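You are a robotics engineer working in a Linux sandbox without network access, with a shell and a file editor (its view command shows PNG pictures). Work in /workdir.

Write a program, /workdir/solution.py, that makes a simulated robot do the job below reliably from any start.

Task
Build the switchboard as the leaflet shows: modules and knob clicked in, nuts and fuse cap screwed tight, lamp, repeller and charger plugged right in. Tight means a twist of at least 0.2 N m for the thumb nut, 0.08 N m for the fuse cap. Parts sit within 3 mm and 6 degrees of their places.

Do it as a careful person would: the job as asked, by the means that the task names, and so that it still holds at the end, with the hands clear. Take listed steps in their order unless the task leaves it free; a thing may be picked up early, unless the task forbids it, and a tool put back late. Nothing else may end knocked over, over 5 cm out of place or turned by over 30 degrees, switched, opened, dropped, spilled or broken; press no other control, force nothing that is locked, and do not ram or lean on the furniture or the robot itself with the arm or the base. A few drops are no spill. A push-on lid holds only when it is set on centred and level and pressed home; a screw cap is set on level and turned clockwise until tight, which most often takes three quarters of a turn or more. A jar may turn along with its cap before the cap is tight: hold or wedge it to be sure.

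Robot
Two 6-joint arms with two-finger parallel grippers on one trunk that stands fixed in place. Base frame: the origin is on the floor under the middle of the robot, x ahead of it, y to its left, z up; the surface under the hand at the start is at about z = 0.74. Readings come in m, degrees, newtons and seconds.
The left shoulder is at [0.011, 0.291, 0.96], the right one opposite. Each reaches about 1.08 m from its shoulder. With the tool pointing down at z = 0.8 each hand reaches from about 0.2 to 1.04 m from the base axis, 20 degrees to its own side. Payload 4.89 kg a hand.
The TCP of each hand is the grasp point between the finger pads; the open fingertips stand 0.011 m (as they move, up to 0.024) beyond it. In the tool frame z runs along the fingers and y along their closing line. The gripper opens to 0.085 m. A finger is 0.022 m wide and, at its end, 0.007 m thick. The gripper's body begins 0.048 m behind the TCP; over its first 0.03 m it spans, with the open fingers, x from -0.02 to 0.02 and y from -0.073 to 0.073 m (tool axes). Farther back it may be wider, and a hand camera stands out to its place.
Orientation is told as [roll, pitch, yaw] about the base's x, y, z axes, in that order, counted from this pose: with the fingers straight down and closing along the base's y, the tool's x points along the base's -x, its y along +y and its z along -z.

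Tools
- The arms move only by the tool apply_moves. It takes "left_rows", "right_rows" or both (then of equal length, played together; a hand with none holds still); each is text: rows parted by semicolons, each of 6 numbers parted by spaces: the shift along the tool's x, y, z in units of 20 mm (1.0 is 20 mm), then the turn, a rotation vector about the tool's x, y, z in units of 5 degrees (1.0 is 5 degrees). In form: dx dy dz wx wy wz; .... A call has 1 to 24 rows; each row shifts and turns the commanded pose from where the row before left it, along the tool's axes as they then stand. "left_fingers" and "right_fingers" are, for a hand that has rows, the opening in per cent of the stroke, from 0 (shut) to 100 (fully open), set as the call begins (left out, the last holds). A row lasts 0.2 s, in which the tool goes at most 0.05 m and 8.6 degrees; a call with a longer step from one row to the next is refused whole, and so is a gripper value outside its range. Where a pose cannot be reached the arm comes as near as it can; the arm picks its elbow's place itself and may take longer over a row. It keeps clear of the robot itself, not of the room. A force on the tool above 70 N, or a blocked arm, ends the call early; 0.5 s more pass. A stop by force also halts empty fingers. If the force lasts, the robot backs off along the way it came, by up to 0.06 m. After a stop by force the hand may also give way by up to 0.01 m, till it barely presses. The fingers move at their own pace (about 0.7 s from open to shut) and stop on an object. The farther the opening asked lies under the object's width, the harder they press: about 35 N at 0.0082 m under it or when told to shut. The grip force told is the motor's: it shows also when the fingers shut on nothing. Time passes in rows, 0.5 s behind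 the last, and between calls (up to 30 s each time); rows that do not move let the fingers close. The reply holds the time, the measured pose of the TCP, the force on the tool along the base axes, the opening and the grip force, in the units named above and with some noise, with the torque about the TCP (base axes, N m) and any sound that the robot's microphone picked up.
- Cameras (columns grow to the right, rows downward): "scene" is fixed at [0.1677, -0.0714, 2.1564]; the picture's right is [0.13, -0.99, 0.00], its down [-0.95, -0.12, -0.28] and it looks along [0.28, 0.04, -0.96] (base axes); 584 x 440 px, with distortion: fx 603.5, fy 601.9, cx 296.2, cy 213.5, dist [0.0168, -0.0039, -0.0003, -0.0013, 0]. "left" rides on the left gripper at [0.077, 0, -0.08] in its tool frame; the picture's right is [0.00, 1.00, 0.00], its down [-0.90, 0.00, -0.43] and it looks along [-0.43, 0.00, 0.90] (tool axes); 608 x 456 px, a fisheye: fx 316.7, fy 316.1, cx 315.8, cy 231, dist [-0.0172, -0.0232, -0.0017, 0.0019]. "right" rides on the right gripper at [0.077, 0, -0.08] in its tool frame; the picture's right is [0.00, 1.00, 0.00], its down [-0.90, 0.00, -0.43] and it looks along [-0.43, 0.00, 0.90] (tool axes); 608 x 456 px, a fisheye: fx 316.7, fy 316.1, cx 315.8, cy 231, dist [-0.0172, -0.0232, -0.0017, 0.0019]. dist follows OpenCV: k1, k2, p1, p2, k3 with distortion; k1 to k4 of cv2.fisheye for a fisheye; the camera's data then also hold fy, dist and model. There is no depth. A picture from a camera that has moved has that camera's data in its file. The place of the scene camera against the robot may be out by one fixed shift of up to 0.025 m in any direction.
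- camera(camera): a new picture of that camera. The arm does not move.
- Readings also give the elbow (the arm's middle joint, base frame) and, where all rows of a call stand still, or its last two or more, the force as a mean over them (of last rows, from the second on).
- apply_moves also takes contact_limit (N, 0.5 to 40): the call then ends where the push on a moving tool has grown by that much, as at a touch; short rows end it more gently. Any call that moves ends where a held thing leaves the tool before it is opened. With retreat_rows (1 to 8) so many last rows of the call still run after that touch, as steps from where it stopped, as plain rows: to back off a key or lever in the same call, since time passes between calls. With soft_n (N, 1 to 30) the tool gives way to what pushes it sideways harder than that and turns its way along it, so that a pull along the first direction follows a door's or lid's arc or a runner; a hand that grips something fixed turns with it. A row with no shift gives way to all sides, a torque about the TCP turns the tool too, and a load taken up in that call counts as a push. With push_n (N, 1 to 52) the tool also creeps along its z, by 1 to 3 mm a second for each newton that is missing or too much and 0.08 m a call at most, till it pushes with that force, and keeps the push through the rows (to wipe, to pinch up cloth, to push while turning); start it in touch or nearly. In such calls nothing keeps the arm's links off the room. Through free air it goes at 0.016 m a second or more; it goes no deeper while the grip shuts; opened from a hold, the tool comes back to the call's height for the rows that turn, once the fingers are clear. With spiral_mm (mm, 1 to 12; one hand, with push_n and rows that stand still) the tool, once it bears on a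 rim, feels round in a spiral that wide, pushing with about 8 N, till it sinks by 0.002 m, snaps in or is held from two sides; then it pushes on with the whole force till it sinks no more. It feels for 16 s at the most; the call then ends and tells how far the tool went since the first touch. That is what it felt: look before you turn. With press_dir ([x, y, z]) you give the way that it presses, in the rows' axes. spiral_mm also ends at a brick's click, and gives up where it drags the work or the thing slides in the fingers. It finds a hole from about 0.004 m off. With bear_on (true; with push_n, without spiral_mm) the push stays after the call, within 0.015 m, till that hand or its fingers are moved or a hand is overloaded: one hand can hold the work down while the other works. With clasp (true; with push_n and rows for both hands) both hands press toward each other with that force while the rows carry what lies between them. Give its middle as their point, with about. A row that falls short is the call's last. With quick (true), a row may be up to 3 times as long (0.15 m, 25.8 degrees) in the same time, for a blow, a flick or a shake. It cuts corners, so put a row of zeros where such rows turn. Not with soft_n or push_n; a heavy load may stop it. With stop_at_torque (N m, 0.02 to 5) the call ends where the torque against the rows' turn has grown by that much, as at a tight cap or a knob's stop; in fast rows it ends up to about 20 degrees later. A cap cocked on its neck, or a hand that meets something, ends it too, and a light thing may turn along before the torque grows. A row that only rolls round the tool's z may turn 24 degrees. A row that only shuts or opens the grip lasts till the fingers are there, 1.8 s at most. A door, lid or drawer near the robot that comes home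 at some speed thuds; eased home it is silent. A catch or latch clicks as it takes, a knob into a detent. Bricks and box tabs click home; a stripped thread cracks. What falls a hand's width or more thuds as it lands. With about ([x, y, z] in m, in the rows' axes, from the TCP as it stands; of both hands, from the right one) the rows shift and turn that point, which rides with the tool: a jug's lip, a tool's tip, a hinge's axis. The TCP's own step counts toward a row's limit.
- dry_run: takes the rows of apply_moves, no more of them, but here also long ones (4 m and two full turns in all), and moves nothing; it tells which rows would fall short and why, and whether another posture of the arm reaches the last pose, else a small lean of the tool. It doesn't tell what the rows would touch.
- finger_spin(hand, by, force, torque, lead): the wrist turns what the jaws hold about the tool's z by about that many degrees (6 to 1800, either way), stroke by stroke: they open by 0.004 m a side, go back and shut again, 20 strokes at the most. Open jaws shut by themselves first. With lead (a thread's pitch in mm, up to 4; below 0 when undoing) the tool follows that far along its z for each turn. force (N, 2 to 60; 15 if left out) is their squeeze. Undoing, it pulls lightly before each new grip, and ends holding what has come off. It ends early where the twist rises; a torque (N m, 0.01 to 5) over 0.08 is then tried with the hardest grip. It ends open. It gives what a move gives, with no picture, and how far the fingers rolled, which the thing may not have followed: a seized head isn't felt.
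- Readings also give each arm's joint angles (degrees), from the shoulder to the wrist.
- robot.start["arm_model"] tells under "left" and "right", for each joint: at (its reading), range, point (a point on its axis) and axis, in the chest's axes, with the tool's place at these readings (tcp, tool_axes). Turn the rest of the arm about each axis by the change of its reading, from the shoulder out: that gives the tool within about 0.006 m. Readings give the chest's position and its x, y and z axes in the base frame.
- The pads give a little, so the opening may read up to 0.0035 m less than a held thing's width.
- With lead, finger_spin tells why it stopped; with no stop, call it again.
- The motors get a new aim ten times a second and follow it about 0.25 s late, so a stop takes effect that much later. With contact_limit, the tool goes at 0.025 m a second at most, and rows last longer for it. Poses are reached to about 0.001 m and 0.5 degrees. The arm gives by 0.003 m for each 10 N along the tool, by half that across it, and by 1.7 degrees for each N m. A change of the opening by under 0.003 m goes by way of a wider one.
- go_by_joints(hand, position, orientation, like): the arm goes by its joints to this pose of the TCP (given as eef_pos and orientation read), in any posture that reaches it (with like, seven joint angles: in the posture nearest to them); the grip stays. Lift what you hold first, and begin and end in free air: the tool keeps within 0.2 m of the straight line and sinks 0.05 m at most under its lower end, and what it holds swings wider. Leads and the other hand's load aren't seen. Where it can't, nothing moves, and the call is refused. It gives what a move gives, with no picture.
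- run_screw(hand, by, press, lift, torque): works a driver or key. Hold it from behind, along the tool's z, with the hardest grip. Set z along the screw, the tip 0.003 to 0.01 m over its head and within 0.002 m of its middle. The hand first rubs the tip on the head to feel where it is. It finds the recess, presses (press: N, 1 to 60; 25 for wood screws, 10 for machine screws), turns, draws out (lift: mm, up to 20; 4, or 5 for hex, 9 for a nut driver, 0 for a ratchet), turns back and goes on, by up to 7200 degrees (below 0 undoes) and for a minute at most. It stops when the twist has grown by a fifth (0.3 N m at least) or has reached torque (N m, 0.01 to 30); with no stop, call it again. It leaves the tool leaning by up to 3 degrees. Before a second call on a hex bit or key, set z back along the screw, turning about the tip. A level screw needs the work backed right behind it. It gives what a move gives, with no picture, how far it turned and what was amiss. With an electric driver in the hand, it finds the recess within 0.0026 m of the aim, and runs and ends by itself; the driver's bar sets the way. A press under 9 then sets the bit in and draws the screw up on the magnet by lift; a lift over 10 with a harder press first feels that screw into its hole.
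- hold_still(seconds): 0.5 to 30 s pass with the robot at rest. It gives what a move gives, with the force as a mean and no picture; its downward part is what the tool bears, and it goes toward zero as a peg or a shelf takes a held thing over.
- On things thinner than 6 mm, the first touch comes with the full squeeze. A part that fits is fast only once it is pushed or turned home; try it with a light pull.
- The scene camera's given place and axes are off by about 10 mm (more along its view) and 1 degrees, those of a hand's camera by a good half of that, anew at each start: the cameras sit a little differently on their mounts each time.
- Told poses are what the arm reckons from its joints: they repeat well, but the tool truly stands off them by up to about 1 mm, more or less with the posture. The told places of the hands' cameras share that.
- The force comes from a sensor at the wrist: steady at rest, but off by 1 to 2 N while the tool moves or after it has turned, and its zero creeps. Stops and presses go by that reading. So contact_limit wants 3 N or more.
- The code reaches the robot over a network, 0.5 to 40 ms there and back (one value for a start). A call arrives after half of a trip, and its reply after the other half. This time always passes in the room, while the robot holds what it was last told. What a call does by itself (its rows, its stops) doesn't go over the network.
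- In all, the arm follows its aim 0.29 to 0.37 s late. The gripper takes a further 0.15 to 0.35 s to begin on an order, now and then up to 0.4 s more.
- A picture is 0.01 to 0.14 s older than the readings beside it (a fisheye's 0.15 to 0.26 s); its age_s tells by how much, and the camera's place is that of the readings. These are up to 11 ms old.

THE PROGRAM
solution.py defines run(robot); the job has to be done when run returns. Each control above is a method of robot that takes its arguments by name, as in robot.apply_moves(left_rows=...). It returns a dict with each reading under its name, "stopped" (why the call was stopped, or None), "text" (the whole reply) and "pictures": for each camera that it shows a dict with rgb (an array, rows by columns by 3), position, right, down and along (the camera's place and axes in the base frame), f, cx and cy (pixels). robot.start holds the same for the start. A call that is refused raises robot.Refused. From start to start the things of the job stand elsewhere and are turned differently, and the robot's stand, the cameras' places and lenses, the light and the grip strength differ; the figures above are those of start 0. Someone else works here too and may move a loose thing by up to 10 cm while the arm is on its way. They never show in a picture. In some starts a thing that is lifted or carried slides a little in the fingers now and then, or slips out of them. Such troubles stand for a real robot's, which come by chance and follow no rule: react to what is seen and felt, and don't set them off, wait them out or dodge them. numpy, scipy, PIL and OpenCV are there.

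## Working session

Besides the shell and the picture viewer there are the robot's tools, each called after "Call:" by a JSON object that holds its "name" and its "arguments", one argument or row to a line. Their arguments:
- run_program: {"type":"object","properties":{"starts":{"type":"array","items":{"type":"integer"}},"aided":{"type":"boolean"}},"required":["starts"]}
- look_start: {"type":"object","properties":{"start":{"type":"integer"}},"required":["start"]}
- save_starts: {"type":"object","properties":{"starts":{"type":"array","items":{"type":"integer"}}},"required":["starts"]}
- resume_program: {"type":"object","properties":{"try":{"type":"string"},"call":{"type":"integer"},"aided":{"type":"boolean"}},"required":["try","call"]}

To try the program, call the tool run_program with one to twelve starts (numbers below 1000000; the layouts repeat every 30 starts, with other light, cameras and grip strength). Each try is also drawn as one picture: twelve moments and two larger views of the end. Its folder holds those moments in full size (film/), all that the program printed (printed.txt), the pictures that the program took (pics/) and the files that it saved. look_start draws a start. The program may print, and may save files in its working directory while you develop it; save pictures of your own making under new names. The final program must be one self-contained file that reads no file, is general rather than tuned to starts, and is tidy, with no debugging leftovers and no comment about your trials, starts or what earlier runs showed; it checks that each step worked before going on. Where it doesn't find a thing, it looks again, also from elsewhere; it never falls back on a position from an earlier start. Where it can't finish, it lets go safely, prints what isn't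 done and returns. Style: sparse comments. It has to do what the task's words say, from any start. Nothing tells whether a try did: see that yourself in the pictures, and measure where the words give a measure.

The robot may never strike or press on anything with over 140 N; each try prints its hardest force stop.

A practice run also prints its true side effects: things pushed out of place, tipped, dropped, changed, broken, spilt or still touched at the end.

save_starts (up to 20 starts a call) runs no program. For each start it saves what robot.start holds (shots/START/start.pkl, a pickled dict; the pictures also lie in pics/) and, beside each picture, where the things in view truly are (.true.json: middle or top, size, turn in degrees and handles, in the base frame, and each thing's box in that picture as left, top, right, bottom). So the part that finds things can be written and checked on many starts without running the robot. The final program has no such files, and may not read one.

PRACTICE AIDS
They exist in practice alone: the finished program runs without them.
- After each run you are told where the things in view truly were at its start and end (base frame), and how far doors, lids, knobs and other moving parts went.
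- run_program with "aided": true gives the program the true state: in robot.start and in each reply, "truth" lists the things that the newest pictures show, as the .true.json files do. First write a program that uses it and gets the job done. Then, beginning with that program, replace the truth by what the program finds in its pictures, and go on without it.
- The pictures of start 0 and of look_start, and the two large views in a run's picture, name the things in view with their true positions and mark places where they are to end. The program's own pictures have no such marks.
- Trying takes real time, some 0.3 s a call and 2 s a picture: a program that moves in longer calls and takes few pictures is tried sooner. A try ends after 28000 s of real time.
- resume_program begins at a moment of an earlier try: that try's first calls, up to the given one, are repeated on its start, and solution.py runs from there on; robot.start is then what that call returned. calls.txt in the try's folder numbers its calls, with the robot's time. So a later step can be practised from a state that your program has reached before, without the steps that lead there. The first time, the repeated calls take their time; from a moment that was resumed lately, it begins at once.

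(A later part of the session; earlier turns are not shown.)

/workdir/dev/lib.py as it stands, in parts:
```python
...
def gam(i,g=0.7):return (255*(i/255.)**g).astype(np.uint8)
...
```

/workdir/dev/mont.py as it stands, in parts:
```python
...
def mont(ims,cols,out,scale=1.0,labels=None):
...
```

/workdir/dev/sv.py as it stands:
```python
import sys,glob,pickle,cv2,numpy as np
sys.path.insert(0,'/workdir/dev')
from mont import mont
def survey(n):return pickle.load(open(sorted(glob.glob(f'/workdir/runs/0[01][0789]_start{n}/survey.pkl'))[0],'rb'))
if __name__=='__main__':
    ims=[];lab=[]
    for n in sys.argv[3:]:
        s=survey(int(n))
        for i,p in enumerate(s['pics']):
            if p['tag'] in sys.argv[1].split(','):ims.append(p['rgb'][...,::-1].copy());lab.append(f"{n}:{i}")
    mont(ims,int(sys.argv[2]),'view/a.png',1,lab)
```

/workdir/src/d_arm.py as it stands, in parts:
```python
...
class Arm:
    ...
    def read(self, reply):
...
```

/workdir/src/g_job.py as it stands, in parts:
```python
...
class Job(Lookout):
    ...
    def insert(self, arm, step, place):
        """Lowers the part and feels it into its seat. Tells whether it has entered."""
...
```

```bash
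cd /workdir && cat src/f_look.py dev/harness.py dev/e5.py dev/ev.sh dev/lm.sh dev/build.py dev/pv.py
```

```text
# ---------------------------------------------------------------- looking round

class Lookout:
    """Takes the hand cameras round and keeps the knowledge of the bench up to date."""

    def __init__(self, robot):
        self.robot, self.bench = robot, Bench()
        self.left, self.right = Arm(robot, 'left'), Arm(robot, 'right')
        self.doubts, self.struck_out, self.phantoms = [], [], []
        self.box_in_doubt = False

    def go(self, arm, goal, opening=None):
        for _ in range(2):
            if not arm.send(self.bench.route(arm, goal, opening or 0) + [goal] * 2, opening):
                raise Trouble(arm.reply['stopped'])
            arm.aim = arm.tool.copy()
            if gap(arm.tool, goal)[0] < 6 * MM:
                return
        raise Trouble('the arm fell short')

    def look_from(self, arm, T):
        self.go(arm, T, STROKE)
        return arm.look()

    def park(self, arm):
        self.go(arm, tool_at((0.4, 0.5 if arm is self.left else -0.34, 1.05)))

    def viewpoint(self, arm, point, yaws, distance):
        balls = hand_balls(round(STROKE), 0)
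        for extra, yaw, dip in itertools.product((0, 0.02, 0.05, 0.09), yaws, (60, 48, 75, 38)):
            T = camera_on(point, distance + extra, yaw, dip)
            if (moved(T, balls)[:, 2].min() > BENCH_Z + 0.085
                    and self.bench.strain(arm, T, balls, self.bench.things, 0.012) is not None):
                return T, yaw
        raise Trouble('no place to look from')

    def viewpoints(self, arm, point, distance):
        ahead = heading(point - arm.base)
        first, yaw = self.viewpoint(arm, point, ahead + np.array([45, 0, 90, -30, -60]), distance)
        second, _ = self.viewpoint(arm, point, yaw + np.array([-90, -70, -120, 90, -45, 45]), distance)
        return first, second

    def look_at(self, arm, point, distance):
        return [self.look_from(arm, T) for T in self.viewpoints(arm, point, distance)]

    def scan(self, arm, stations):
        views = [self.look_from(arm, camera_at((x, y, BENCH_Z + height), 0, dip)) for x, y, height, dip in stations]
        find_fingers(views)
        arm.white = bench_colour(views)
        return views

    def calibrate(self, arm, views):
        """Finds how the camera sits on the hand, from the box seen from three sides."""
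        case = self.bench.the(BOX)
        ahead = heading(case.centre - arm.base)
        for yaws in ((-90, -60, -30), (0, -15, 15), (90, 60, 30)):
            views = [self.look_from(arm, self.viewpoint(arm, case.centre, ahead + np.array(yaws), 0.23)[0])] + views
        for reaches in ((12, 8, 5, 3), (3, 3)):
            case.pose, _ = fit(case.shape, on_bench(case.pose), views, (3, 3, 0.3, 0.1, 0.1, 2), reaches, mount=True)
            find_fingers(views)
            tell_from_twin(case, views, [])
        case.pose = on_bench(case.pose)

    def survey(self):
        bench, left, right = self.bench, self.left, self.right
        for step, height in ((0, 0.35), (0.08, 0.42), (-0.05, 0.3)):
            wide = self.scan(left, [(x + step, y - step, height, 78) for x, y in
                                    ((0.62, 0), (0.62, 0.32), (0.4, 0.32), (0.4, 0))])
            bench.things = [find_leaflet(wide, [])]
            bench.things += find([BOX], wide, bench.things, bench.low, bench.high)
            if bench.the(BOX):
                break
        else:
            raise Trouble('the box is not to be found')
        self.calibrate(left, wide)
        self.park(left)
        near = self.scan(right, [(x, y, 0.29, 76 if x < 0.7 else 68) for x, y in
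                                 ((0.36, -0.4), (0.55, -0.4), (0.74, -0.4), (0.74, -0.2), (0.55, -0.2), (0.36, -0.2))])
        bench.low, bench.high = bench_ends(wide + near, bench.low, bench.high)
        self.calibrate(right, near)
        self.park(right)
        for kinds, views in (([COVER, GRID], wide), ([TRAY], near), ([s.kind for s in STEPS if not s.kind.large], near)):
            bench.things += find(kinds, views, bench.things, bench.low, bench.high)

    def review(self, arm, point):
        """Looks round a point: strikes out what is gone from there and looks for what is missing."""
        bench, large = self.bench, arm is self.left
        views = self.look_at(arm, np.r_[point[:2], BENCH_Z], 0.36 if large else 0.29)
        for thing in bench.loose():
            seen = best_views(views, thing.centre, 2)
            if thing.kind.large == large and len(seen) == 2 and norm((thing.centre - point)[:2]) < 0.15:
                if judge(thing, seen, bench.but(thing))[1] < 0.15:
                    bench.things.remove(thing)
        missing = collections.Counter(s.kind for s in STEPS if s.kind.large == large)
        low, high = np.maximum(bench.low, point[:2] - 0.2), np.minimum(bench.high, point[:2] + 0.2)
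        for floor in (0, 0.062) if norm((bench.the(BOX).centre - point)[:2]) < 0.2 else (0,):
            wanted = missing - collections.Counter(t.kind for t in bench.things)
            bench.things += find(wanted.elements(), views, bench.things + self.phantoms, low, high, floor)

    def strike_out(self, thing):
        """Gives up a thing's place. What fails twice at one spot only looks like it from afar."""
        self.bench.things.remove(thing)
        self.doubts.append(thing.centre)
        again = any(norm(t.centre - thing.centre) < 0.01 for t in self.struck_out)
        (self.phantoms if again or thing.kind is FUSE else self.struck_out).append(thing)

    def study(self, arm, thing):
        """Looks closely at a thing from two sides. Gives the views, or None if it isn't there."""
        others, spot = self.bench.but(thing), thing.centre
        try:
            stations = self.viewpoints(arm, spot, 0.24 if thing.kind.large else 0.19)
        except Trouble:
            return self.strike_out(thing)
        views = [self.look_from(arm, T) for T in stations]
        rivals = [refine(thing, views, others)]
        if thing.kind is not FUSE:
            masks = {view: unexplained(view, others) for view in views}
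            span = 0.06 if thing.kind.large else 0.015
            rivals += guesses([thing.kind], views, masks, others, spot, span, thing.foot - BENCH_Z)
        best = max(filter(plausible, rivals), key=lambda t: t.merit, default=None)
        if not best:
            return self.strike_out(thing)
        thing.pose = best.pose
        if thing.kind in (KNOB, CAP) and 50 < thing.tilt < 130:
            for end in heading(thing.pose[:3, 2]) + np.array([0, 180]):
                with contextlib.suppress(Trouble):
                    views.append(self.look_from(arm, self.viewpoint(arm, thing.centre, (end, end - 35, end + 35), 0.19)[0]))
        tell_from_twin(thing, views, others)
        thing.square_up()
        return views

    def locate(self, arm, kind):
        """A loose thing of a kind, and close views of it."""
        side = np.sign(arm.base[1])
        places = [self.bench.the(BOX).centre, *plane((0.6, 0.4, 0.8), side * np.array([0.25, 0.45, 0.05, -0.15]),
                                                     BENCH_Z).transpose(1, 0, 2).reshape(-1, 3)]
        for _ in range(30):
            thing = next((t for t in self.bench.loose() if t.kind is kind), None)
            if self.doubts or (places and not thing):
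                with contextlib.suppress(Trouble):
                    self.review(arm, (self.doubts or places).pop(0))
            elif thing and (views := self.study(arm, thing)):
                return thing, views
        raise Trouble(f'the {kind.name} is not to be found')

    def sight_box(self, views, held=None):
        """Takes up the slight shifts of the box."""
        whole = self.bench.assembly()
        T, support = fit(whole.shape, whole.pose, views, (3, 3, 1, 0.01, 0.01, 1), (12, 8, 5, 3), [held] * bool(held))
        self.box_in_doubt = support < 0.35
        if self.box_in_doubt:
            raise Trouble('the box is not where it was')
        self.bench.move_box(T)

    def find_box(self, arm):
        bench, whole = self.bench, self.bench.assembly()
        views = self.look_at(arm, whole.centre, 0.38)
        others = [t for t in bench.things if t.seat is None]
        for found in find([whole.kind], views, others, whole.centre[:2] - 0.2, whole.centre[:2] + 0.2):
            bench.move_box(on_bench(found.pose))
        self.sight_box(self.look_at(arm, bench.the(BOX).centre, 0.26))
import pickle as _pk, time as _time, base64 as _b64, traceback as _tb
np.set_printoptions(precision=2,suppress=True,linewidth=170)
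STATE=None
#STATE
KN={k.name:k for k in list(globals().values()) if isinstance(k,Kind)}
PICS=[];CHK={};LOGF=open('log.txt','w')
def six(T):return np.r_[T[:3,3]*1e3,Rotation.from_matrix(T[:3,:3]).as_euler('xyz',degrees=True)]
class Spy:
    place=None
    def __init__(s,r):
        s.r=r;s.n=STATE['n'] if STATE else 0;s.start=STATE['start'] if STATE else r.start;s.truth=None;s.loud=False;s.Refused=r.Refused
    def __getattr__(s,name):
        def f(**k):
            o=getattr(s.r,name)(**k);s.n+=1
            if o.get('truth'):s.truth=o['truth']
            h=k.get('hand') or ('left' if 'left_rows' in k else 'right')
            if name!='camera':
                extra=[l for l in o['text'].split('\n') if l.strip() and not l.startswith(('clock','left_','right_','chest','stops so')) and 'joints allow' not in l]
                line=f"{s.n} t{o['clock']:.0f} {h[0]} {name if name!='apply_moves' else ''} { {a:(b.count(';')+1 if 'rows' in a else np.round(b,2).tolist()) for a,b in k.items() if a!='hand'} } p{np.array(o[h+'_eef_pos'])*1e3} o{o[h+'_orientation']} F{o[h+'_force']} M{o[h+'_torque']} w{o[h+'_grip_width']*1e3:.1f} g{o[h+'_finger_force']} {extra or ''}"
            else:line=f'{s.n} camera {k} pic {len(PICS)}'
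            print(line,file=LOGF,flush=True)
            if s.loud:print(line)
            return o
        return f
_look=Arm.look
def _l(arm):
    v=_look(arm);p=dict(v.picture);p.update(tool=arm.tool.copy(),arm=arm.name,width=arm.width,call=arm.robot.n,mount=arm.mount,white=arm.white,truth=arm.robot.truth,
      things=[(t.kind.name,arm.tool@arm.hold if t is arm.held else t.pose.copy()) for t in JOB.bench.things],held=JOB.bench.things.index(arm.held) if arm.held else None);v.number=len(PICS);PICS.append(p);return v
Arm.look=_l
def checkpoint(name):
    j=JOB;st={k:v for k,v in j.robot.start.items() if k not in('truth',)};st['pictures']={c:{k:v for k,v in p.items() if k!='rgb'} for c,p in st['pictures'].items()}
    CHK[name]=dict(n=j.robot.n,start=st,things=[(t.kind.name,{k:copy.deepcopy(v) for k,v in vars(t).items() if k not in('kind','shape')}) for t in j.bench.things],lim=(j.bench.low,j.bench.high),done={STEPS.index(s):j.bench.things.index(t) for s,t in j.done.items()},
        arms={a.name:({k:copy.deepcopy(v) for k,v in vars(a).items() if k not in('robot','held','reply','lost')},j.bench.things.index(a.held) if a.held else None) for a in(j.left,j.right)})
    print('CHK',name,j.robot.n,file=LOGF,flush=True)
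def begin(robot):
    global JOB,SPY
    SPY=Spy(robot);JOB=j=Job(SPY)
    if STATE:
        for n,d in STATE['things']:t=Thing(KN[n],d['pose']);vars(t).update(d);j.bench.things.append(t)
        j.bench.low,j.bench.high=STATE['lim'];j.done={STEPS[s]:j.bench.things[t] for s,t in STATE['done'].items()}
        for a in(j.left,j.right):d,h=STATE['arms'][a.name];vars(a).update(d);a.held=None if h is None else j.bench.things[h]
    return j
def note(*a):print('#',*a,file=LOGF,flush=True)
def f1(v):return ' '.join('%.1f'%x for x in v)
def wrapm(C,name,after=None,before=None):
    f=getattr(C,name)
    def g(*a,**k):
        if before:before(*a,**k)
        t0=_time.process_time();r=f(*a,**k)
        if after:after(r,*a,**k)
        if _time.process_time()-t0>20 and name in('plan','detour','review'):note('slow',name,round(_time.process_time()-t0))
        return r
    setattr(C,name,g)
import sys as _sys
_fit=fit
def fit(shape,start,views,*a,**k):
    T,s=_fit(shape,start,views,*a,**k);c=_sys._getframe(1).f_code.co_name
    if c in('check_hold','sight_box','take_aim','calibrate'):
        ax=k.get('axes');ax=start if ax is None else pose(ax[:3,:3],start[:3,3]);note(' fit',c,[v.number for v in views],f1(six(inverse(ax)@T@inverse(start)@ax)),'s%.2f'%s)
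    return T,s
_refine=refine
def refine(t,views,*a,**k):
    P=t.pose;_refine(t,views,*a,**k);c=_sys._getframe(1).f_code.co_name
    if c in('study','grip','sits'):note(' refine',c,t.kind.name,[v.number for v in views],f1(six(inverse(P)@t.pose)),'s%.2f l%.2f'%(t.support,t.likeness))
    return t
EVENTS=[]
def event(s):EVENTS.append(f'{SPY.n}:{s}');note('EVENT',s)
def _plan(p,*a):note(' plan',p and ('cost %.2f lean %.0f w%s slack %s/%s'%(p.cost,angle(p.grasp.pose[:3,2],-EZ),p.grasp.width,p.slack,p.leaving_slack),f1(six(p.grasp.pose)),f1(six(p.place))))
wrapm(Bench,'plan',_plan)
wrapm(Bench,'detour',lambda r,b,arm,t,p:event('detour '+t.kind.name+' FAILS'*(not r)))
wrapm(Job,'attempt',before=lambda j,arm,s:(note('STEP',STEPS.index(s),s.kind.name),checkpoint(f's{STEPS.index(s)}') if f's{STEPS.index(s)}' not in CHK else 0))
wrapm(Job,'recover',before=lambda j,arm:event('TROUBLE '+str(_sys.exc_info()[1])[:110]))
wrapm(Job,'insert',lambda r,j,arm,s,p:(note(' insert',r,'clicked'*arm.clicked,f1(six(inverse(p)@arm.tool@arm.hold))),r or event('no entry '+s.kind.name)),lambda j,arm,s,p:setattr(SPY,'place',(arm,p)))
_co=Job.attempt
def _att(j,arm,s,N=collections.Counter()):
    N[s]+=1
    if len(EVENTS)>2 and len({e.split(':')[1] for e in EVENTS[-3:]})==1 and 'TROUBLE' in EVENTS[-1]:raise RuntimeError('same trouble thrice')
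    return _co(j,arm,s)
Job.attempt=_att
import warnings;warnings.simplefilter('ignore',UserWarning)
wrapm(Job,'let_go',before=lambda *a:setattr(SPY,'place',None))
wrapm(Job,'sits',lambda r,j,t,*a:r or event('does not sit '+t.kind.name))
wrapm(Lookout,'review',lambda r,j,arm,p:event('review %s -> %d things'%(f1(p*1e3),len(j.bench.things))))
wrapm(Lookout,'study',lambda r,j,arm,t:note(' study',t.kind.name,f1(six(t.pose))) if r else event('gone '+t.kind.name))
wrapm(Lookout,'survey',lambda r,j:[note(t.kind.name,f1(six(t.pose))) for t in j.bench.things])
wrapm(Arm,'read',lambda r,arm,*a:SPY.place and arm is SPY.place[0] and note('   at',f1(six(inverse(SPY.place[1])@arm.tool@arm.hold))))
_run=run
def main(j):
    global Job
    if STATE:j.survey=lambda:None
    J=Job;Job=lambda r:j
    try:_run(j.robot)
    finally:Job=J
def run(robot):
    t0=_time.time();j=begin(robot)
    try:main(j)
    except Exception:print(_tb.format_exc()[-900:] if 'thrice' not in _tb.format_exc()[-40:] else 'thrice')
    checkpoint('end');print('calls',SPY.n,'pics',len(PICS),'real %.0f cpu %.0f'%(_time.time()-t0,_time.process_time()),len(EVENTS),'events')
    _pk.dump(CHK,open('chk.pkl','wb'))
    for p in PICS:p['rgb']=cv2.imencode('.png',p['rgb'])[1]
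    _pk.dump(PICS,open('pics.pkl','wb'))
# recovery test: the harness itself lets some parts fall on the way to the box
_go=Lookout.go;_R={};_SEEN=set()
def _g(j,arm,goal,opening=None):
    if arm.held and _sys._getframe(1).f_code.co_name=='take_aim':
        step=_sys._getframe(1).f_locals['step']
        rng=_R.setdefault(0,np.random.default_rng(int(j.robot.start['pictures']['scene']['rgb'].sum())))
        if step not in _SEEN:
            _SEEN.add(step)
            if rng.random()<(.4 if step.kind.large else .22):
                path=j.bench.route(arm,goal,0);n=min(len(path),int(len(path)*rng.uniform(.45,1.15)))
                arm.send(path[:n]);t=arm.held;w=arm.width
                event('DROP %s at %s'%(t.kind.name,f1(apply(inverse(j.bench.the(BOX).pose),(arm.tool@arm.hold)[:3,3])*1e3)))
                arm.held=None;arm.fingers(w+8);arm.move(up(arm.aim,25));arm.held=t;arm.fingers(0)
    return _go(j,arm,goal,opening)
Lookout.go=_g
#!/bin/bash
for r in /workdir/runs/$1*; do echo "== $(basename $r): $(awk '/^[0-9]/{n=$1} /EVENT/{sub(/# EVENT /,""); sub(/TROUBLE the /,"!"); sub(/TROUBLE /,"!"); gsub(/\.[0-9]/,""); sub(/ things/,""); printf "%s:%s; ", n, $0}' $r/log.txt | cut -c1-${2:-900})"; done
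#!/bin/bash
/workdir/dev/lg.sh $1 $2 $3 ${4:-260} | grep -v "# at"
"""build.py [exp.py [run_folder checkpoint]]"""
import glob,sys,pickle,base64
src=''.join(open(f).read() for f in sorted(glob.glob('/workdir/src/*.py')))
if len(sys.argv)>1:
    h=open('/workdir/dev/harness.py').read()
    if len(sys.argv)>2:
        c=pickle.load(open(f'/workdir/runs/{sys.argv[2]}/chk.pkl','rb'))[sys.argv[3]];print('resume at call',c['n'])
        h=h.replace('#STATE','STATE=_pk.loads(_b64.b64decode(%r))'%base64.b64encode(pickle.dumps(c)))
    src+='\n\n'+h+open(sys.argv[1]).read()
open('/workdir/solution.py','w').write(src)
"""pv.py run cols scale pic[:thing[:size]] ...  shows the program's pictures, with the outlines it believed"""
from lib import *
def pics(run):return pickle.load(open(glob.glob(f'/workdir/runs/{run}*/pics.pkl')[0] if '_' not in run else f'/workdir/runs/{run}/pics.pkl','rb'))
def pview(p):
    if p['rgb'].ndim<3:p=dict(p,rgb=cv2.imdecode(p['rgb'],1))
    a=FakeArm(p['arm'],p['mount']);a.white=p['white'];v=mkview(p,a);v.things=[Thing(KN[n],T) for n,T in p['things']];v.held=None if p['held'] is None else v.things[p['held']];v.call=p['call'];return v
def overlay(v,s=1,box=None,dots=True):
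    x0,y0,x1,y1=box or (0,0,608,456);A=np.array([[s,0,-s*x0],[0,s,-s*y0]],float)
    im=gam(cv2.warpAffine(v.rgb[...,::-1].copy(),A,(int(s*(x1-x0)),int(s*(y1-y0))),flags=cv2.INTER_CUBIC))
    for t in v.things if dots else []:
        idx,_,_=t.shape.outline(apply(inverse(t.pose),v.eye));P=apply(t.pose,t.shape.edges[idx,:3])
        if not len(P):continue
        ok=first_depth([o for o in v.things if o is not t],v.eye,unit(P-v.eye))>norm(P-v.eye)-1.5e-3
        for p in v.project(P[ok]):cv2.circle(im,tuple(int(q) for q in np.round(16*(A@[*p,1]))),8,(255,0,255) if t is v.held else (0,255,255),-1,cv2.LINE_AA,4)
    return im
if __name__=='__main__':
    P=pics(sys.argv[1]);ims=[];lab=[]
    for a in sys.argv[3:]:
        i=int(a.strip('zn'));v=pview(P[i]);ims.append(overlay(v,*((2.5,(195,170,438,352)) if 'z' in a else (1,None)),dots='n' not in a));lab.append(f'{i}@{v.call}')
    ims=[cv2.resize(i,(608,456)) for i in ims]
    mont(ims,int(sys.argv[2]),'view/a.png',1,lab)
```

```bash
cd /workdir && python - <<'E'
import sys
sys.path.insert(0,'/workdir/dev')
s=open('dev/harness.py').read()
s=s.replace("if k not in('kind','shape')})","if k not in('kind','shape','tried')})")
open('dev/harness.py','w').write(s)
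E
python dev/build.py; dev/ev.sh 029 1300; cat dev/ed.py dev/lib.py; ls runs/029_start75 runs/029_start75/pics | head -30
```

```text
== 029_start43: 130:!switch has moved; 137:gone switch; 141:review 603 -200 765 -> 22; 177:DROP switch at 11 32 71; 180:!switch slipped out; 187:review 471 110 882 -> 22; 191:review 548 -127 747 -> 22; 195:detour switch; 212:detour switch; 229:detour switch; 245:detour switch; 261:detour switch; 277:detour switch; 294:detour switch; 
== 029_start46: 47:DROP grid at -0 1 92; 50:!grid slipped out; 58:review 691 -43 876 -> 21; 62:review 439 309 753 -> 21; 66:review 664 -46 777 -> 22; 116:DROP red socket at 158 15 90; 119:!red socket slipped out; 126:review 697 -204 900 -> 22; 130:review 688 -344 747 -> 22; 254:DROP fuse module at 30 -47 89; 257:!fuse module slipped out; 264:review 620 -82 899 -> 22; 268:review 603 -342 747 -> 22; 272:detour fuse module; 367:!cover slipped out; 374:review 786 266 812 -> 22; 378:review 783 265 746 -> 22; 390:DROP cover at -151 74 123; 393:!cover slipped out; 400:review 725 110 925 -> 22; 404:review 783 266 746 -> 22; 440:DROP thumb nut at -89 0 86; 443:!thumb nut slipped out; 450:review 655 41 882 -> 22; 454:review 409 -260 740 -> 22; 458:detour thumb nut; 474:detour thumb nut; 490:detour thumb nut; 507:detour thumb nut; 523:detour thumb nut; 540:detour thumb nut; 556:detour thumb nut; 
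== 029_start47: 91:!red socket slipped out; 98:review 688 -245 823 -> 22; 102:review 688 -244 747 -> 22; 206:DROP switch at 12 -32 72; 209:!switch slipped out; 216:review 542 4 884 -> 21; 220:review 599 -427 739 -> 21; 225:review 526 34 777 -> 21; 229:review 600 -250 740 -> 21; 233:review 400 -250 740 -> 21; 237:review 800 -250 740 -> 21; 241:review 600 -450 740 -> 21; 245:review 400 -450 740 -> 21; 249:review 800 -450 740 -> 21; 254:review 600 -50 740 -> 21; 258:review 400 -50 740 -> 21; 262:review 800 -50 740 -> 21; 266:review 600 150 740 -> 21; 270:review 400 150 740 -> 21; 274:review 800 150 740 -> 21; 274:!switch is not to be found; 281:review 526 34 777 -> 21; 285:review 600 -250 740 -> 21; 289:review 400 -250 740 -> 21; 293:review 800 -250 740 -> 21; 297:review 600 -450 740 -> 21; 301:review 400 -450 740 -> 21; 305:review 800 -450 740 -> 21; 310:review 600 -50 740 -> 21; 314:review 400 -50 740 -> 21; 318:review 800 -50 740 -> 21; 322:review 600 150 740 -> 21; 326:review 400 150 740 -> 21; 330:review 800 150 740 -> 21; 330:!switch is not to be found; 337:review 526 34 777 -> 21; 341:review 600 -250 740 -> 21; 345:review 400 -250 740 -> 21; 349:review 800 -250 740 -> 21; 353:review 600 -450 740 -> 21; 357:review 400 -450 740 -> 21; 361:review 800 -450 740 -> 21; 366:review 600 -50 740 -> 21
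== 029_start50: 47:DROP grid at -13 25 91; 50:!grid slipped out; 57:review 602 78 877 -> 21; 61:review 491 328 757 -> 21; 65:review 612 24 777 -> 21; 69:review 600 250 740 -> 21; 73:review 400 250 740 -> 21; 77:review 800 250 740 -> 21; 81:review 600 450 740 -> 21; 85:review 400 450 740 -> 21; 89:review 800 450 740 -> 21; 93:review 600 50 740 -> 21; 97:review 400 50 740 -> 21; 101:review 800 50 740 -> 21; 105:review 600 -150 740 -> 21; 109:review 400 -150 740 -> 21; 113:review 800 -150 740 -> 21; 113:!grid is not to be found; 120:review 612 24 777 -> 22; 124:!grid cannot be taken; 131:!grid cannot be taken; 138:!grid cannot be taken; 
== 029_start53: 92:DROP red socket at 18 74 89; 95:!red socket slipped out; 102:review 567 -45 899 -> 22; 106:review 687 -244 747 -> 22; 139:DROP black socket at -56 208 89; 142:!black socket slipped out; 149:review 637 -182 900 -> 22; 153:review 687 -319 746 -> 22; 157:detour black socket; 195:detour switch; 264:DROP switch at 14 -33 90; 267:!switch slipped out; 274:review 579 62 900 -> 22; 278:review 576 -210 746 -> 22; 282:detour switch; 298:detour switch; 415:DROP cover at 0 0 86; 418:!cover slipped out; 425:review 590 29 887 -> 22; 429:review 724 331 761 -> 22; 444:does not sit cover; 448:does not sit cover; 448:!cover is not down in its seat; 460:!something is in the way of the fingers; 478:does not sit cover; 482:does not sit cover; 482:!cover is not down in its seat; 501:does not sit cover; 505:does not sit cover; 505:!cover is not down in its seat; 523:does not sit cover; 527:does not sit cover; 527:!cover is not down in its seat; 558:DROP thumb nut at -90 -0 86; 561:!thumb nut slipped out; 568:review 683 26 883 -> 22; 572:review 492 -161 747 -> 22; 591:no entry thumb nut; 598:no entry thumb nut; 623:does not sit thumb nut; 627:does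 not sit thumb nut; 627:!thumb nut is not down in its seat; 658:detour thumb nut FAILS; 658:!thumb nut cannot be taken; 665:detour thumb nut FAILS; 665:!thum
== 029_start54: 87:!red socket has moved; 94:gone red socket; 98:review 689 -242 763 -> 22; 316:DROP thumb nut at 103 -130 118; 319:!thumb nut slipped out; 326:review 507 -45 915 -> 22; 330:review 435 -137 740 -> 22; 367:detour thumb nut; 383:detour thumb nut; 457:detour knob; 479:detour knob; 567:does not sit charger; 571:!charger is not fast; 594:detour repeller; 
== 029_start56: 92:DROP red socket at 52 -88 89; 95:!red socket slipped out; 102:review 642 -154 899 -> 21; 106:review 687 -345 747 -> 22; 110:detour red socket; 127:detour red socket; 173:DROP black socket at 48 -33 72; 176:!black socket slipped out; 183:review 627 -101 882 -> 21; 187:review 687 -420 747 -> 21; 191:review 573 -78 776 -> 21; 195:review 600 -250 740 -> 21; 199:review 400 -250 740 -> 21; 203:review 800 -250 740 -> 21; 207:review 600 -450 740 -> 21; 211:review 400 -450 740 -> 21; 215:review 800 -450 740 -> 21; 219:review 600 -50 740 -> 21; 223:review 400 -50 740 -> 21; 227:review 800 -50 740 -> 21; 231:review 600 150 740 -> 21; 235:review 400 150 740 -> 21; 239:review 800 150 740 -> 21; 239:!black socket is not to be found; 246:review 573 -78 776 -> 21; 250:review 600 -250 740 -> 21; 254:review 400 -250 740 -> 21; 258:review 800 -250 740 -> 21; 262:review 600 -450 740 -> 21; 266:review 400 -450 740 -> 21; 270:review 800 -450 740 -> 21; 274:review 600 -50 740 -> 21; 278:review 400 -50 740 -> 21; 282:review 800 -50 740 -> 21; 286:review 600 150 740 -> 21; 290:review 400 150 740 -> 21; 294:review 800 150 740 -> 21; 294:!black socket is not to be found; 301:review 573 -78 776 -> 21; 305:review 600 -250 740 -> 21; 309:review 400 -250 740 -> 21;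 313:review 800 -250 740 -> 21; 317:review 
== 029_start57: 131:DROP switch at -11 33 89; 134:!switch slipped out; 141:review 375 -1 900 -> 21; 145:review 568 -122 745 -> 21; 171:detour switch; 196:DROP switch at -148 -8 89; 199:!switch slipped out; 206:review 414 -139 901 -> 21; 210:review 440 -246 739 -> 21; 214:detour switch; 240:!switch has slid too far in the fingers; 260:!switch has slid too far in the fingers; 279:!switch has slid too far in the fingers; 
== 029_start58: 110:DROP black socket at 48 -86 90; 113:!black socket slipped out; 120:review 614 -31 899 -> 22; 124:review 688 -320 747 -> 22; 128:detour black socket; 145:detour black socket; 162:gone black socket; 166:review 433 -336 769 -> 22; 194:!switch has moved; 201:gone switch; 205:review 603 -201 767 -> 22; 218:DROP switch at -4 -73 89; 221:!switch slipped out; 228:review 560 -31 901 -> 22; 232:review 592 -135 747 -> 22; 236:detour switch; 252:detour switch; 298:DROP switch at 16 6 88; 301:!switch slipped out; 308:review 561 52 899 -> 22; 312:review 672 -198 747 -> 22; 316:detour switch; 358:gone switch; 362:review 617 -55 760 -> 21; 366:review 547 43 777 -> 22; 370:gone switch; 374:review 617 -55 760 -> 21; 378:review 600 -250 740 -> 21; 382:review 400 -250 740 -> 21; 386:review 800 -250 740 -> 21; 390:review 600 -450 740 -> 21; 394:review 400 -450 740 -> 21; 398:review 800 -450 740 -> 21; 403:review 600 -50 740 -> 21; 407:review 400 -50 740 -> 21; 411:review 800 -50 740 -> 21; 415:review 600 150 740 -> 21; 419:review 400 150 740 -> 21; 423:review 800 150 740 -> 21; 423:!switch is not to be found; 430:review 547 43 777 -> 21; 434:review 600 -250 740 -> 21; 438:review 400 -250 740 -> 21; 442:review 800 -250 740 -> 21; 446:review 600 -450 740 -> 21; 450:review 400 -450 740 -> 21; 454:re
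== 029_start59: 70:DROP white socket at 21 -96 89; 73:!white socket slipped out; 80:review 681 -112 900 -> 22; 84:review 738 -219 748 -> 22; 88:detour white socket; 171:detour switch; 187:detour switch; 211:DROP switch at -13 33 89; 214:!switch slipped out; 221:review 646 16 901 -> 21; 225:review 490 -336 740 -> 21; 238:!arm fell short; 269:does not sit switch; 273:does not sit switch; 273:!switch is not down in its seat; 280:gone switch; 284:review 648 15 800 -> 20; 288:detour switch; 314:!arm fell short; 346:does not sit switch; 350:does not sit switch; 350:!switch is not down in its seat; 
== 029_start61: 44:!fingers missed the grid; 171:DROP switch at -104 16 90; 174:!switch slipped out; 181:review 579 -162 901 -> 22; 185:review 605 -277 748 -> 22; 189:detour switch; 228:detour switch; 245:detour switch; 420:!fingers missed the thumb nut; 427:gone thumb nut; 431:review 377 -269 750 -> 22; 443:!thumb nut slipped out; 450:review 425 -244 799 -> 22; 454:review 424 -243 739 -> 22; 532:!knob is not fast; 583:detour charger; 
== 029_start75: 69:DROP white socket at -9 -40 90; 72:!white socket slipped out; 79:review 603 19 900 -> 21; 83:review 682 -158 748 -> 21; 87:review 615 58 776 -> 21; 91:review 600 -250 740 -> 21; 95:review 400 -250 740 -> 21; 99:review 800 -250 740 -> 21; 103:review 600 -450 740 -> 21; 107:review 400 -450 740 -> 21; 111:review 800 -450 740 -> 21; 116:review 600 -50 740 -> 21; 120:review 400 -50 740 -> 21; 124:review 800 -50 740 -> 21; 128:review 600 150 740 -> 21; 132:review 400 150 740 -> 21; 136:review 800 150 740 -> 21; 136:!white socket is not to be found; 143:review 615 58 776 -> 21; 147:review 600 -250 740 -> 21; 151:review 400 -250 740 -> 21; 155:review 800 -250 740 -> 21; 159:review 600 -450 740 -> 21; 163:review 400 -450 740 -> 21; 167:review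 800 -450 740 -> 21; 172:review 600 -50 740 -> 21; 176:review 400 -50 740 -> 21; 180:review 800 -50 740 -> 21; 184:review 600 150 740 -> 21; 188:review 400 150 740 -> 21; 192:review 800 150 740 -> 21; 192:!white socket is not to be found; 199:review 615 58 776 -> 21; 203:review 600 -250 740 -> 21; 207:review 400 -250 740 -> 21; 211:review 800 -250 740 -> 21; 215:review 600 -450 740 -> 21; 219:review 400 -450 740 -> 21; 223:review 800 -450 740 -> 21; 228:review 600 -50 740 -> 21; 232:review 400 -50 740 -> 21; 236:review 800 -50 740 -> 21; 240:review
def sub(f,a,b):
    f='/workdir/'+f;s=open(f).read();assert s.count(a)==1,(f,a,s.count(a));open(f,'w').write(s.replace(a,b))
def between(f,a,b,new):
    f='/workdir/'+f;s=open(f).read();assert s.count(a)==1,(f,a,s.count(a));i=s.index(a);j=s.index(b,i) if b else len(s);open(f,'w').write(s[:i]+new+s[j:])
import os;os.environ.setdefault('OMP_NUM_THREADS','1');os.environ.setdefault('OPENBLAS_NUM_THREADS','1')
import glob,pickle,sys,time
sys.path.insert(0,'/workdir/dev')
for _f in sorted(glob.glob('/workdir/src/*.py')):exec(compile(open(_f).read(),_f,'exec'))
from mont import mont
from sv import survey as load_survey
cv2.setNumThreads(1)
np.set_printoptions(precision=2,suppress=True,linewidth=170)
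class FakeArm:
    def __init__(s,name,mount=None):s.name=name;s.mount=MOUNT.copy() if mount is None else mount.copy();s.white=np.array([120.,125,105])
def mkview(p,arm):
    u,_,v=np.linalg.svd(np.array([p['right'],p['down'],p['along']]).T)
    arm.tool=p.get('tool',pose(u@v,p['position'])@inverse(MOUNT));arm.width=p.get('width',85.3);w=View(p,arm);w.tag=p.get('tag');return w
def load(n,cal=True):
    s=load_survey(n);A={k:FakeArm(k) for k in('left','right')}
    if cal:
        c=pickle.load(open('/workdir/dev/cal.pkl','rb'))[n]
        for k in A:A[k].mount,A[k].white=c[k]
    return [mkview(p,A[p['arm']]) for p in s['pics']],A,s['truth']
def gam(i,g=0.7):return (255*(i/255.)**g).astype(np.uint8)
def draw(v,sh,T,n=400,pad=1.2,dots=True):
    idx,ac,col=sh.outline(apply(inverse(T),v.eye));uv=v.project(apply(T,sh.edges[idx,:3]))
    m=(uv.min(0)+uv.max(0))/2;s=n/((uv.max(0)-uv.min(0)).max()*pad+6)
    A=np.array([[s,0,n/2-s*m[0]],[0,s,n/2-s*m[1]]]);im=gam(cv2.warpAffine(v.rgb[...,::-1].copy(),A,(n,n),flags=cv2.INTER_CUBIC))
    for p in uv if dots else []:cv2.circle(im,tuple(int(v) for v in np.round(16*(A@[*p,1]))),10,(255,0,255),-1,cv2.LINE_AA,4)
    return im
def at(x,y,z,yaw):return shift(x,y,z)@turn(EZ,yaw)
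def six(T):return np.r_[T[:3,3]*1e3,Rotation.from_matrix(T[:3,:3]).as_euler('xyz',degrees=True)]
def pmap(f,xs):
    import multiprocessing as mp
    with mp.get_context('fork').Pool(2) as p:return p.map(f,xs,1)
import functools as _ft;print=_ft.partial(print,flush=True)
def ortho(v,c,w,h,res,grid=0):
    u,t=np.meshgrid((np.arange(w)-w/2)*res,(np.arange(h)-h/2)*res)
    uv=v.project(np.array(c)+u[...,None]*-EY-t[...,None]*EX);im=gam((sample(v.rgb,uv)*(.3+.7*sample(v.free,uv)[...,None]))[...,::-1].astype(np.uint8)).copy()
    if grid:
        for x in np.arange(0,1.3,grid):
            r=int(round(h/2-(x-c[0])/res))
            if 0<=r<h:im[r,::5]=(255,255,0);cv2.putText(im,'%.0f'%(x*1e3),(0,r),0,.4,(0,0,255))
        for y in np.arange(-1,1,grid):
            r=int(round(w/2-(y-c[1])/res))
            if 0<=r<w:im[::5,r]=(255,255,0);cv2.putText(im,'%.0f'%(y*1e3),(r-14,h-3),0,.35,(0,0,255))
    return im
def room(tr):
    return [np.array(t['centre']) for t in tr if t['name']=='fuse module'][0]*[1,1,0]-[.603,-.243,0]
PAL=np.array([(90,110,90),(30,60,100),(255,255,255),(170,220,240),(0,0,0),(160,130,130),(0,0,255),(0,200,0),(255,0,0),(255,220,100),(0,255,255),(0,170,200),(0,120,255),(255,0,255)],np.uint8)
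def classes(v):
    w=v.votes(v.image);c=w[...,:ANY].argmax(-1);c[w[...,:ANY].max(-1)<.2]=ANY;return PAL[c]
KN={k.name:k for k in list(globals().values()) if isinstance(k,Kind)}
def found(n):return [Thing(KN[a],T) for a,T in pickle.load(open('/workdir/dev/found.pkl','rb'))[n]]
def state(run,name='end'):
    S=pickle.load(open(f'/workdir/runs/{run}/chk.pkl','rb'))[name]
    class Rb:start=S['start']
    j=Job(Rb)
    for n,d in S['things']:t=Thing(KN[n],d['pose']);vars(t).update(d);j.bench.things.append(t)
    j.bench.low,j.bench.high=S['lim']
    for a in(j.left,j.right):d,h=S['arms'][a.name];vars(a).update(d);a.held=None if h is None else j.bench.things[h]
    return j
runs/029_start75:
calls.txt
chk.pkl
film
film.png
log.txt
pics
printed.txt
solution.py

runs/029_start75/pics:
000_left.json
000_left.png
000_right.json
000_right.png
000_scene.json
000_scene.png
002_left.json
002_left.png
005_left.json
005_left.png
007_left.json
007_left.png
010_left.json
010_left.png
013_left.json
013_left.png
015_left.json
015_left.png
018_left.json
```

```bash
cd /workdir && cat dev/mont.py; python - <<'E'
import sys,glob
sys.path.insert(0,'/workdir/dev')
from lib import *
ims=[];lab=[]
for r,n in [(75,79),(47,216),(56,183),(58,362),(43,195),(46,458),(57,141),(59,273),(50,57)]:
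    f=sorted(glob.glob(f'runs/029_start{r}/pics/*.png'),key=lambda f:abs(int(f.split('/')[-1][:3])-n))[0]
    ims.append(gam(cv2.imread(f))[60:360,130:500]);lab.append(f'{r}:{f[-14:]}')
ims=[cv2.resize(i,None,fx=1.5,fy=1.5,interpolation=cv2.INTER_CUBIC) for i in ims]
mont(ims,3,'view/a.png',1,lab)
E
```

```text
import sys,cv2,numpy as np
def mont(ims,cols,out,scale=1.0,labels=None):
    ims=[cv2.imread(i) if isinstance(i,str) else i for i in ims]
    ims=[cv2.resize(i,None,fx=scale,fy=scale,interpolation=cv2.INTER_CUBIC) if scale!=1 else i.copy() for i in ims]
    h=max(i.shape[0] for i in ims);w=max(i.shape[1] for i in ims)
    rows=(len(ims)+cols-1)//cols
    M=np.zeros((rows*h,cols*w,3),np.uint8)
    for k,i in enumerate(ims):
        if i.ndim==2: i=cv2.cvtColor(i,cv2.COLOR_GRAY2BGR)
        if labels: cv2.putText(i,str(labels[k]),(4,16),0,0.55,(0,255,255),1)
        M[k//cols*h:k//cols*h+i.shape[0],k%cols*w:k%cols*w+i.shape[1]]=i
    cv2.imwrite(out,M)
if __name__=='__main__':
    mont(sys.argv[4:],int(sys.argv[1]),sys.argv[3],float(sys.argv[2]),[f.split('/')[-1][:-4] for f in sys.argv[4:]])
```

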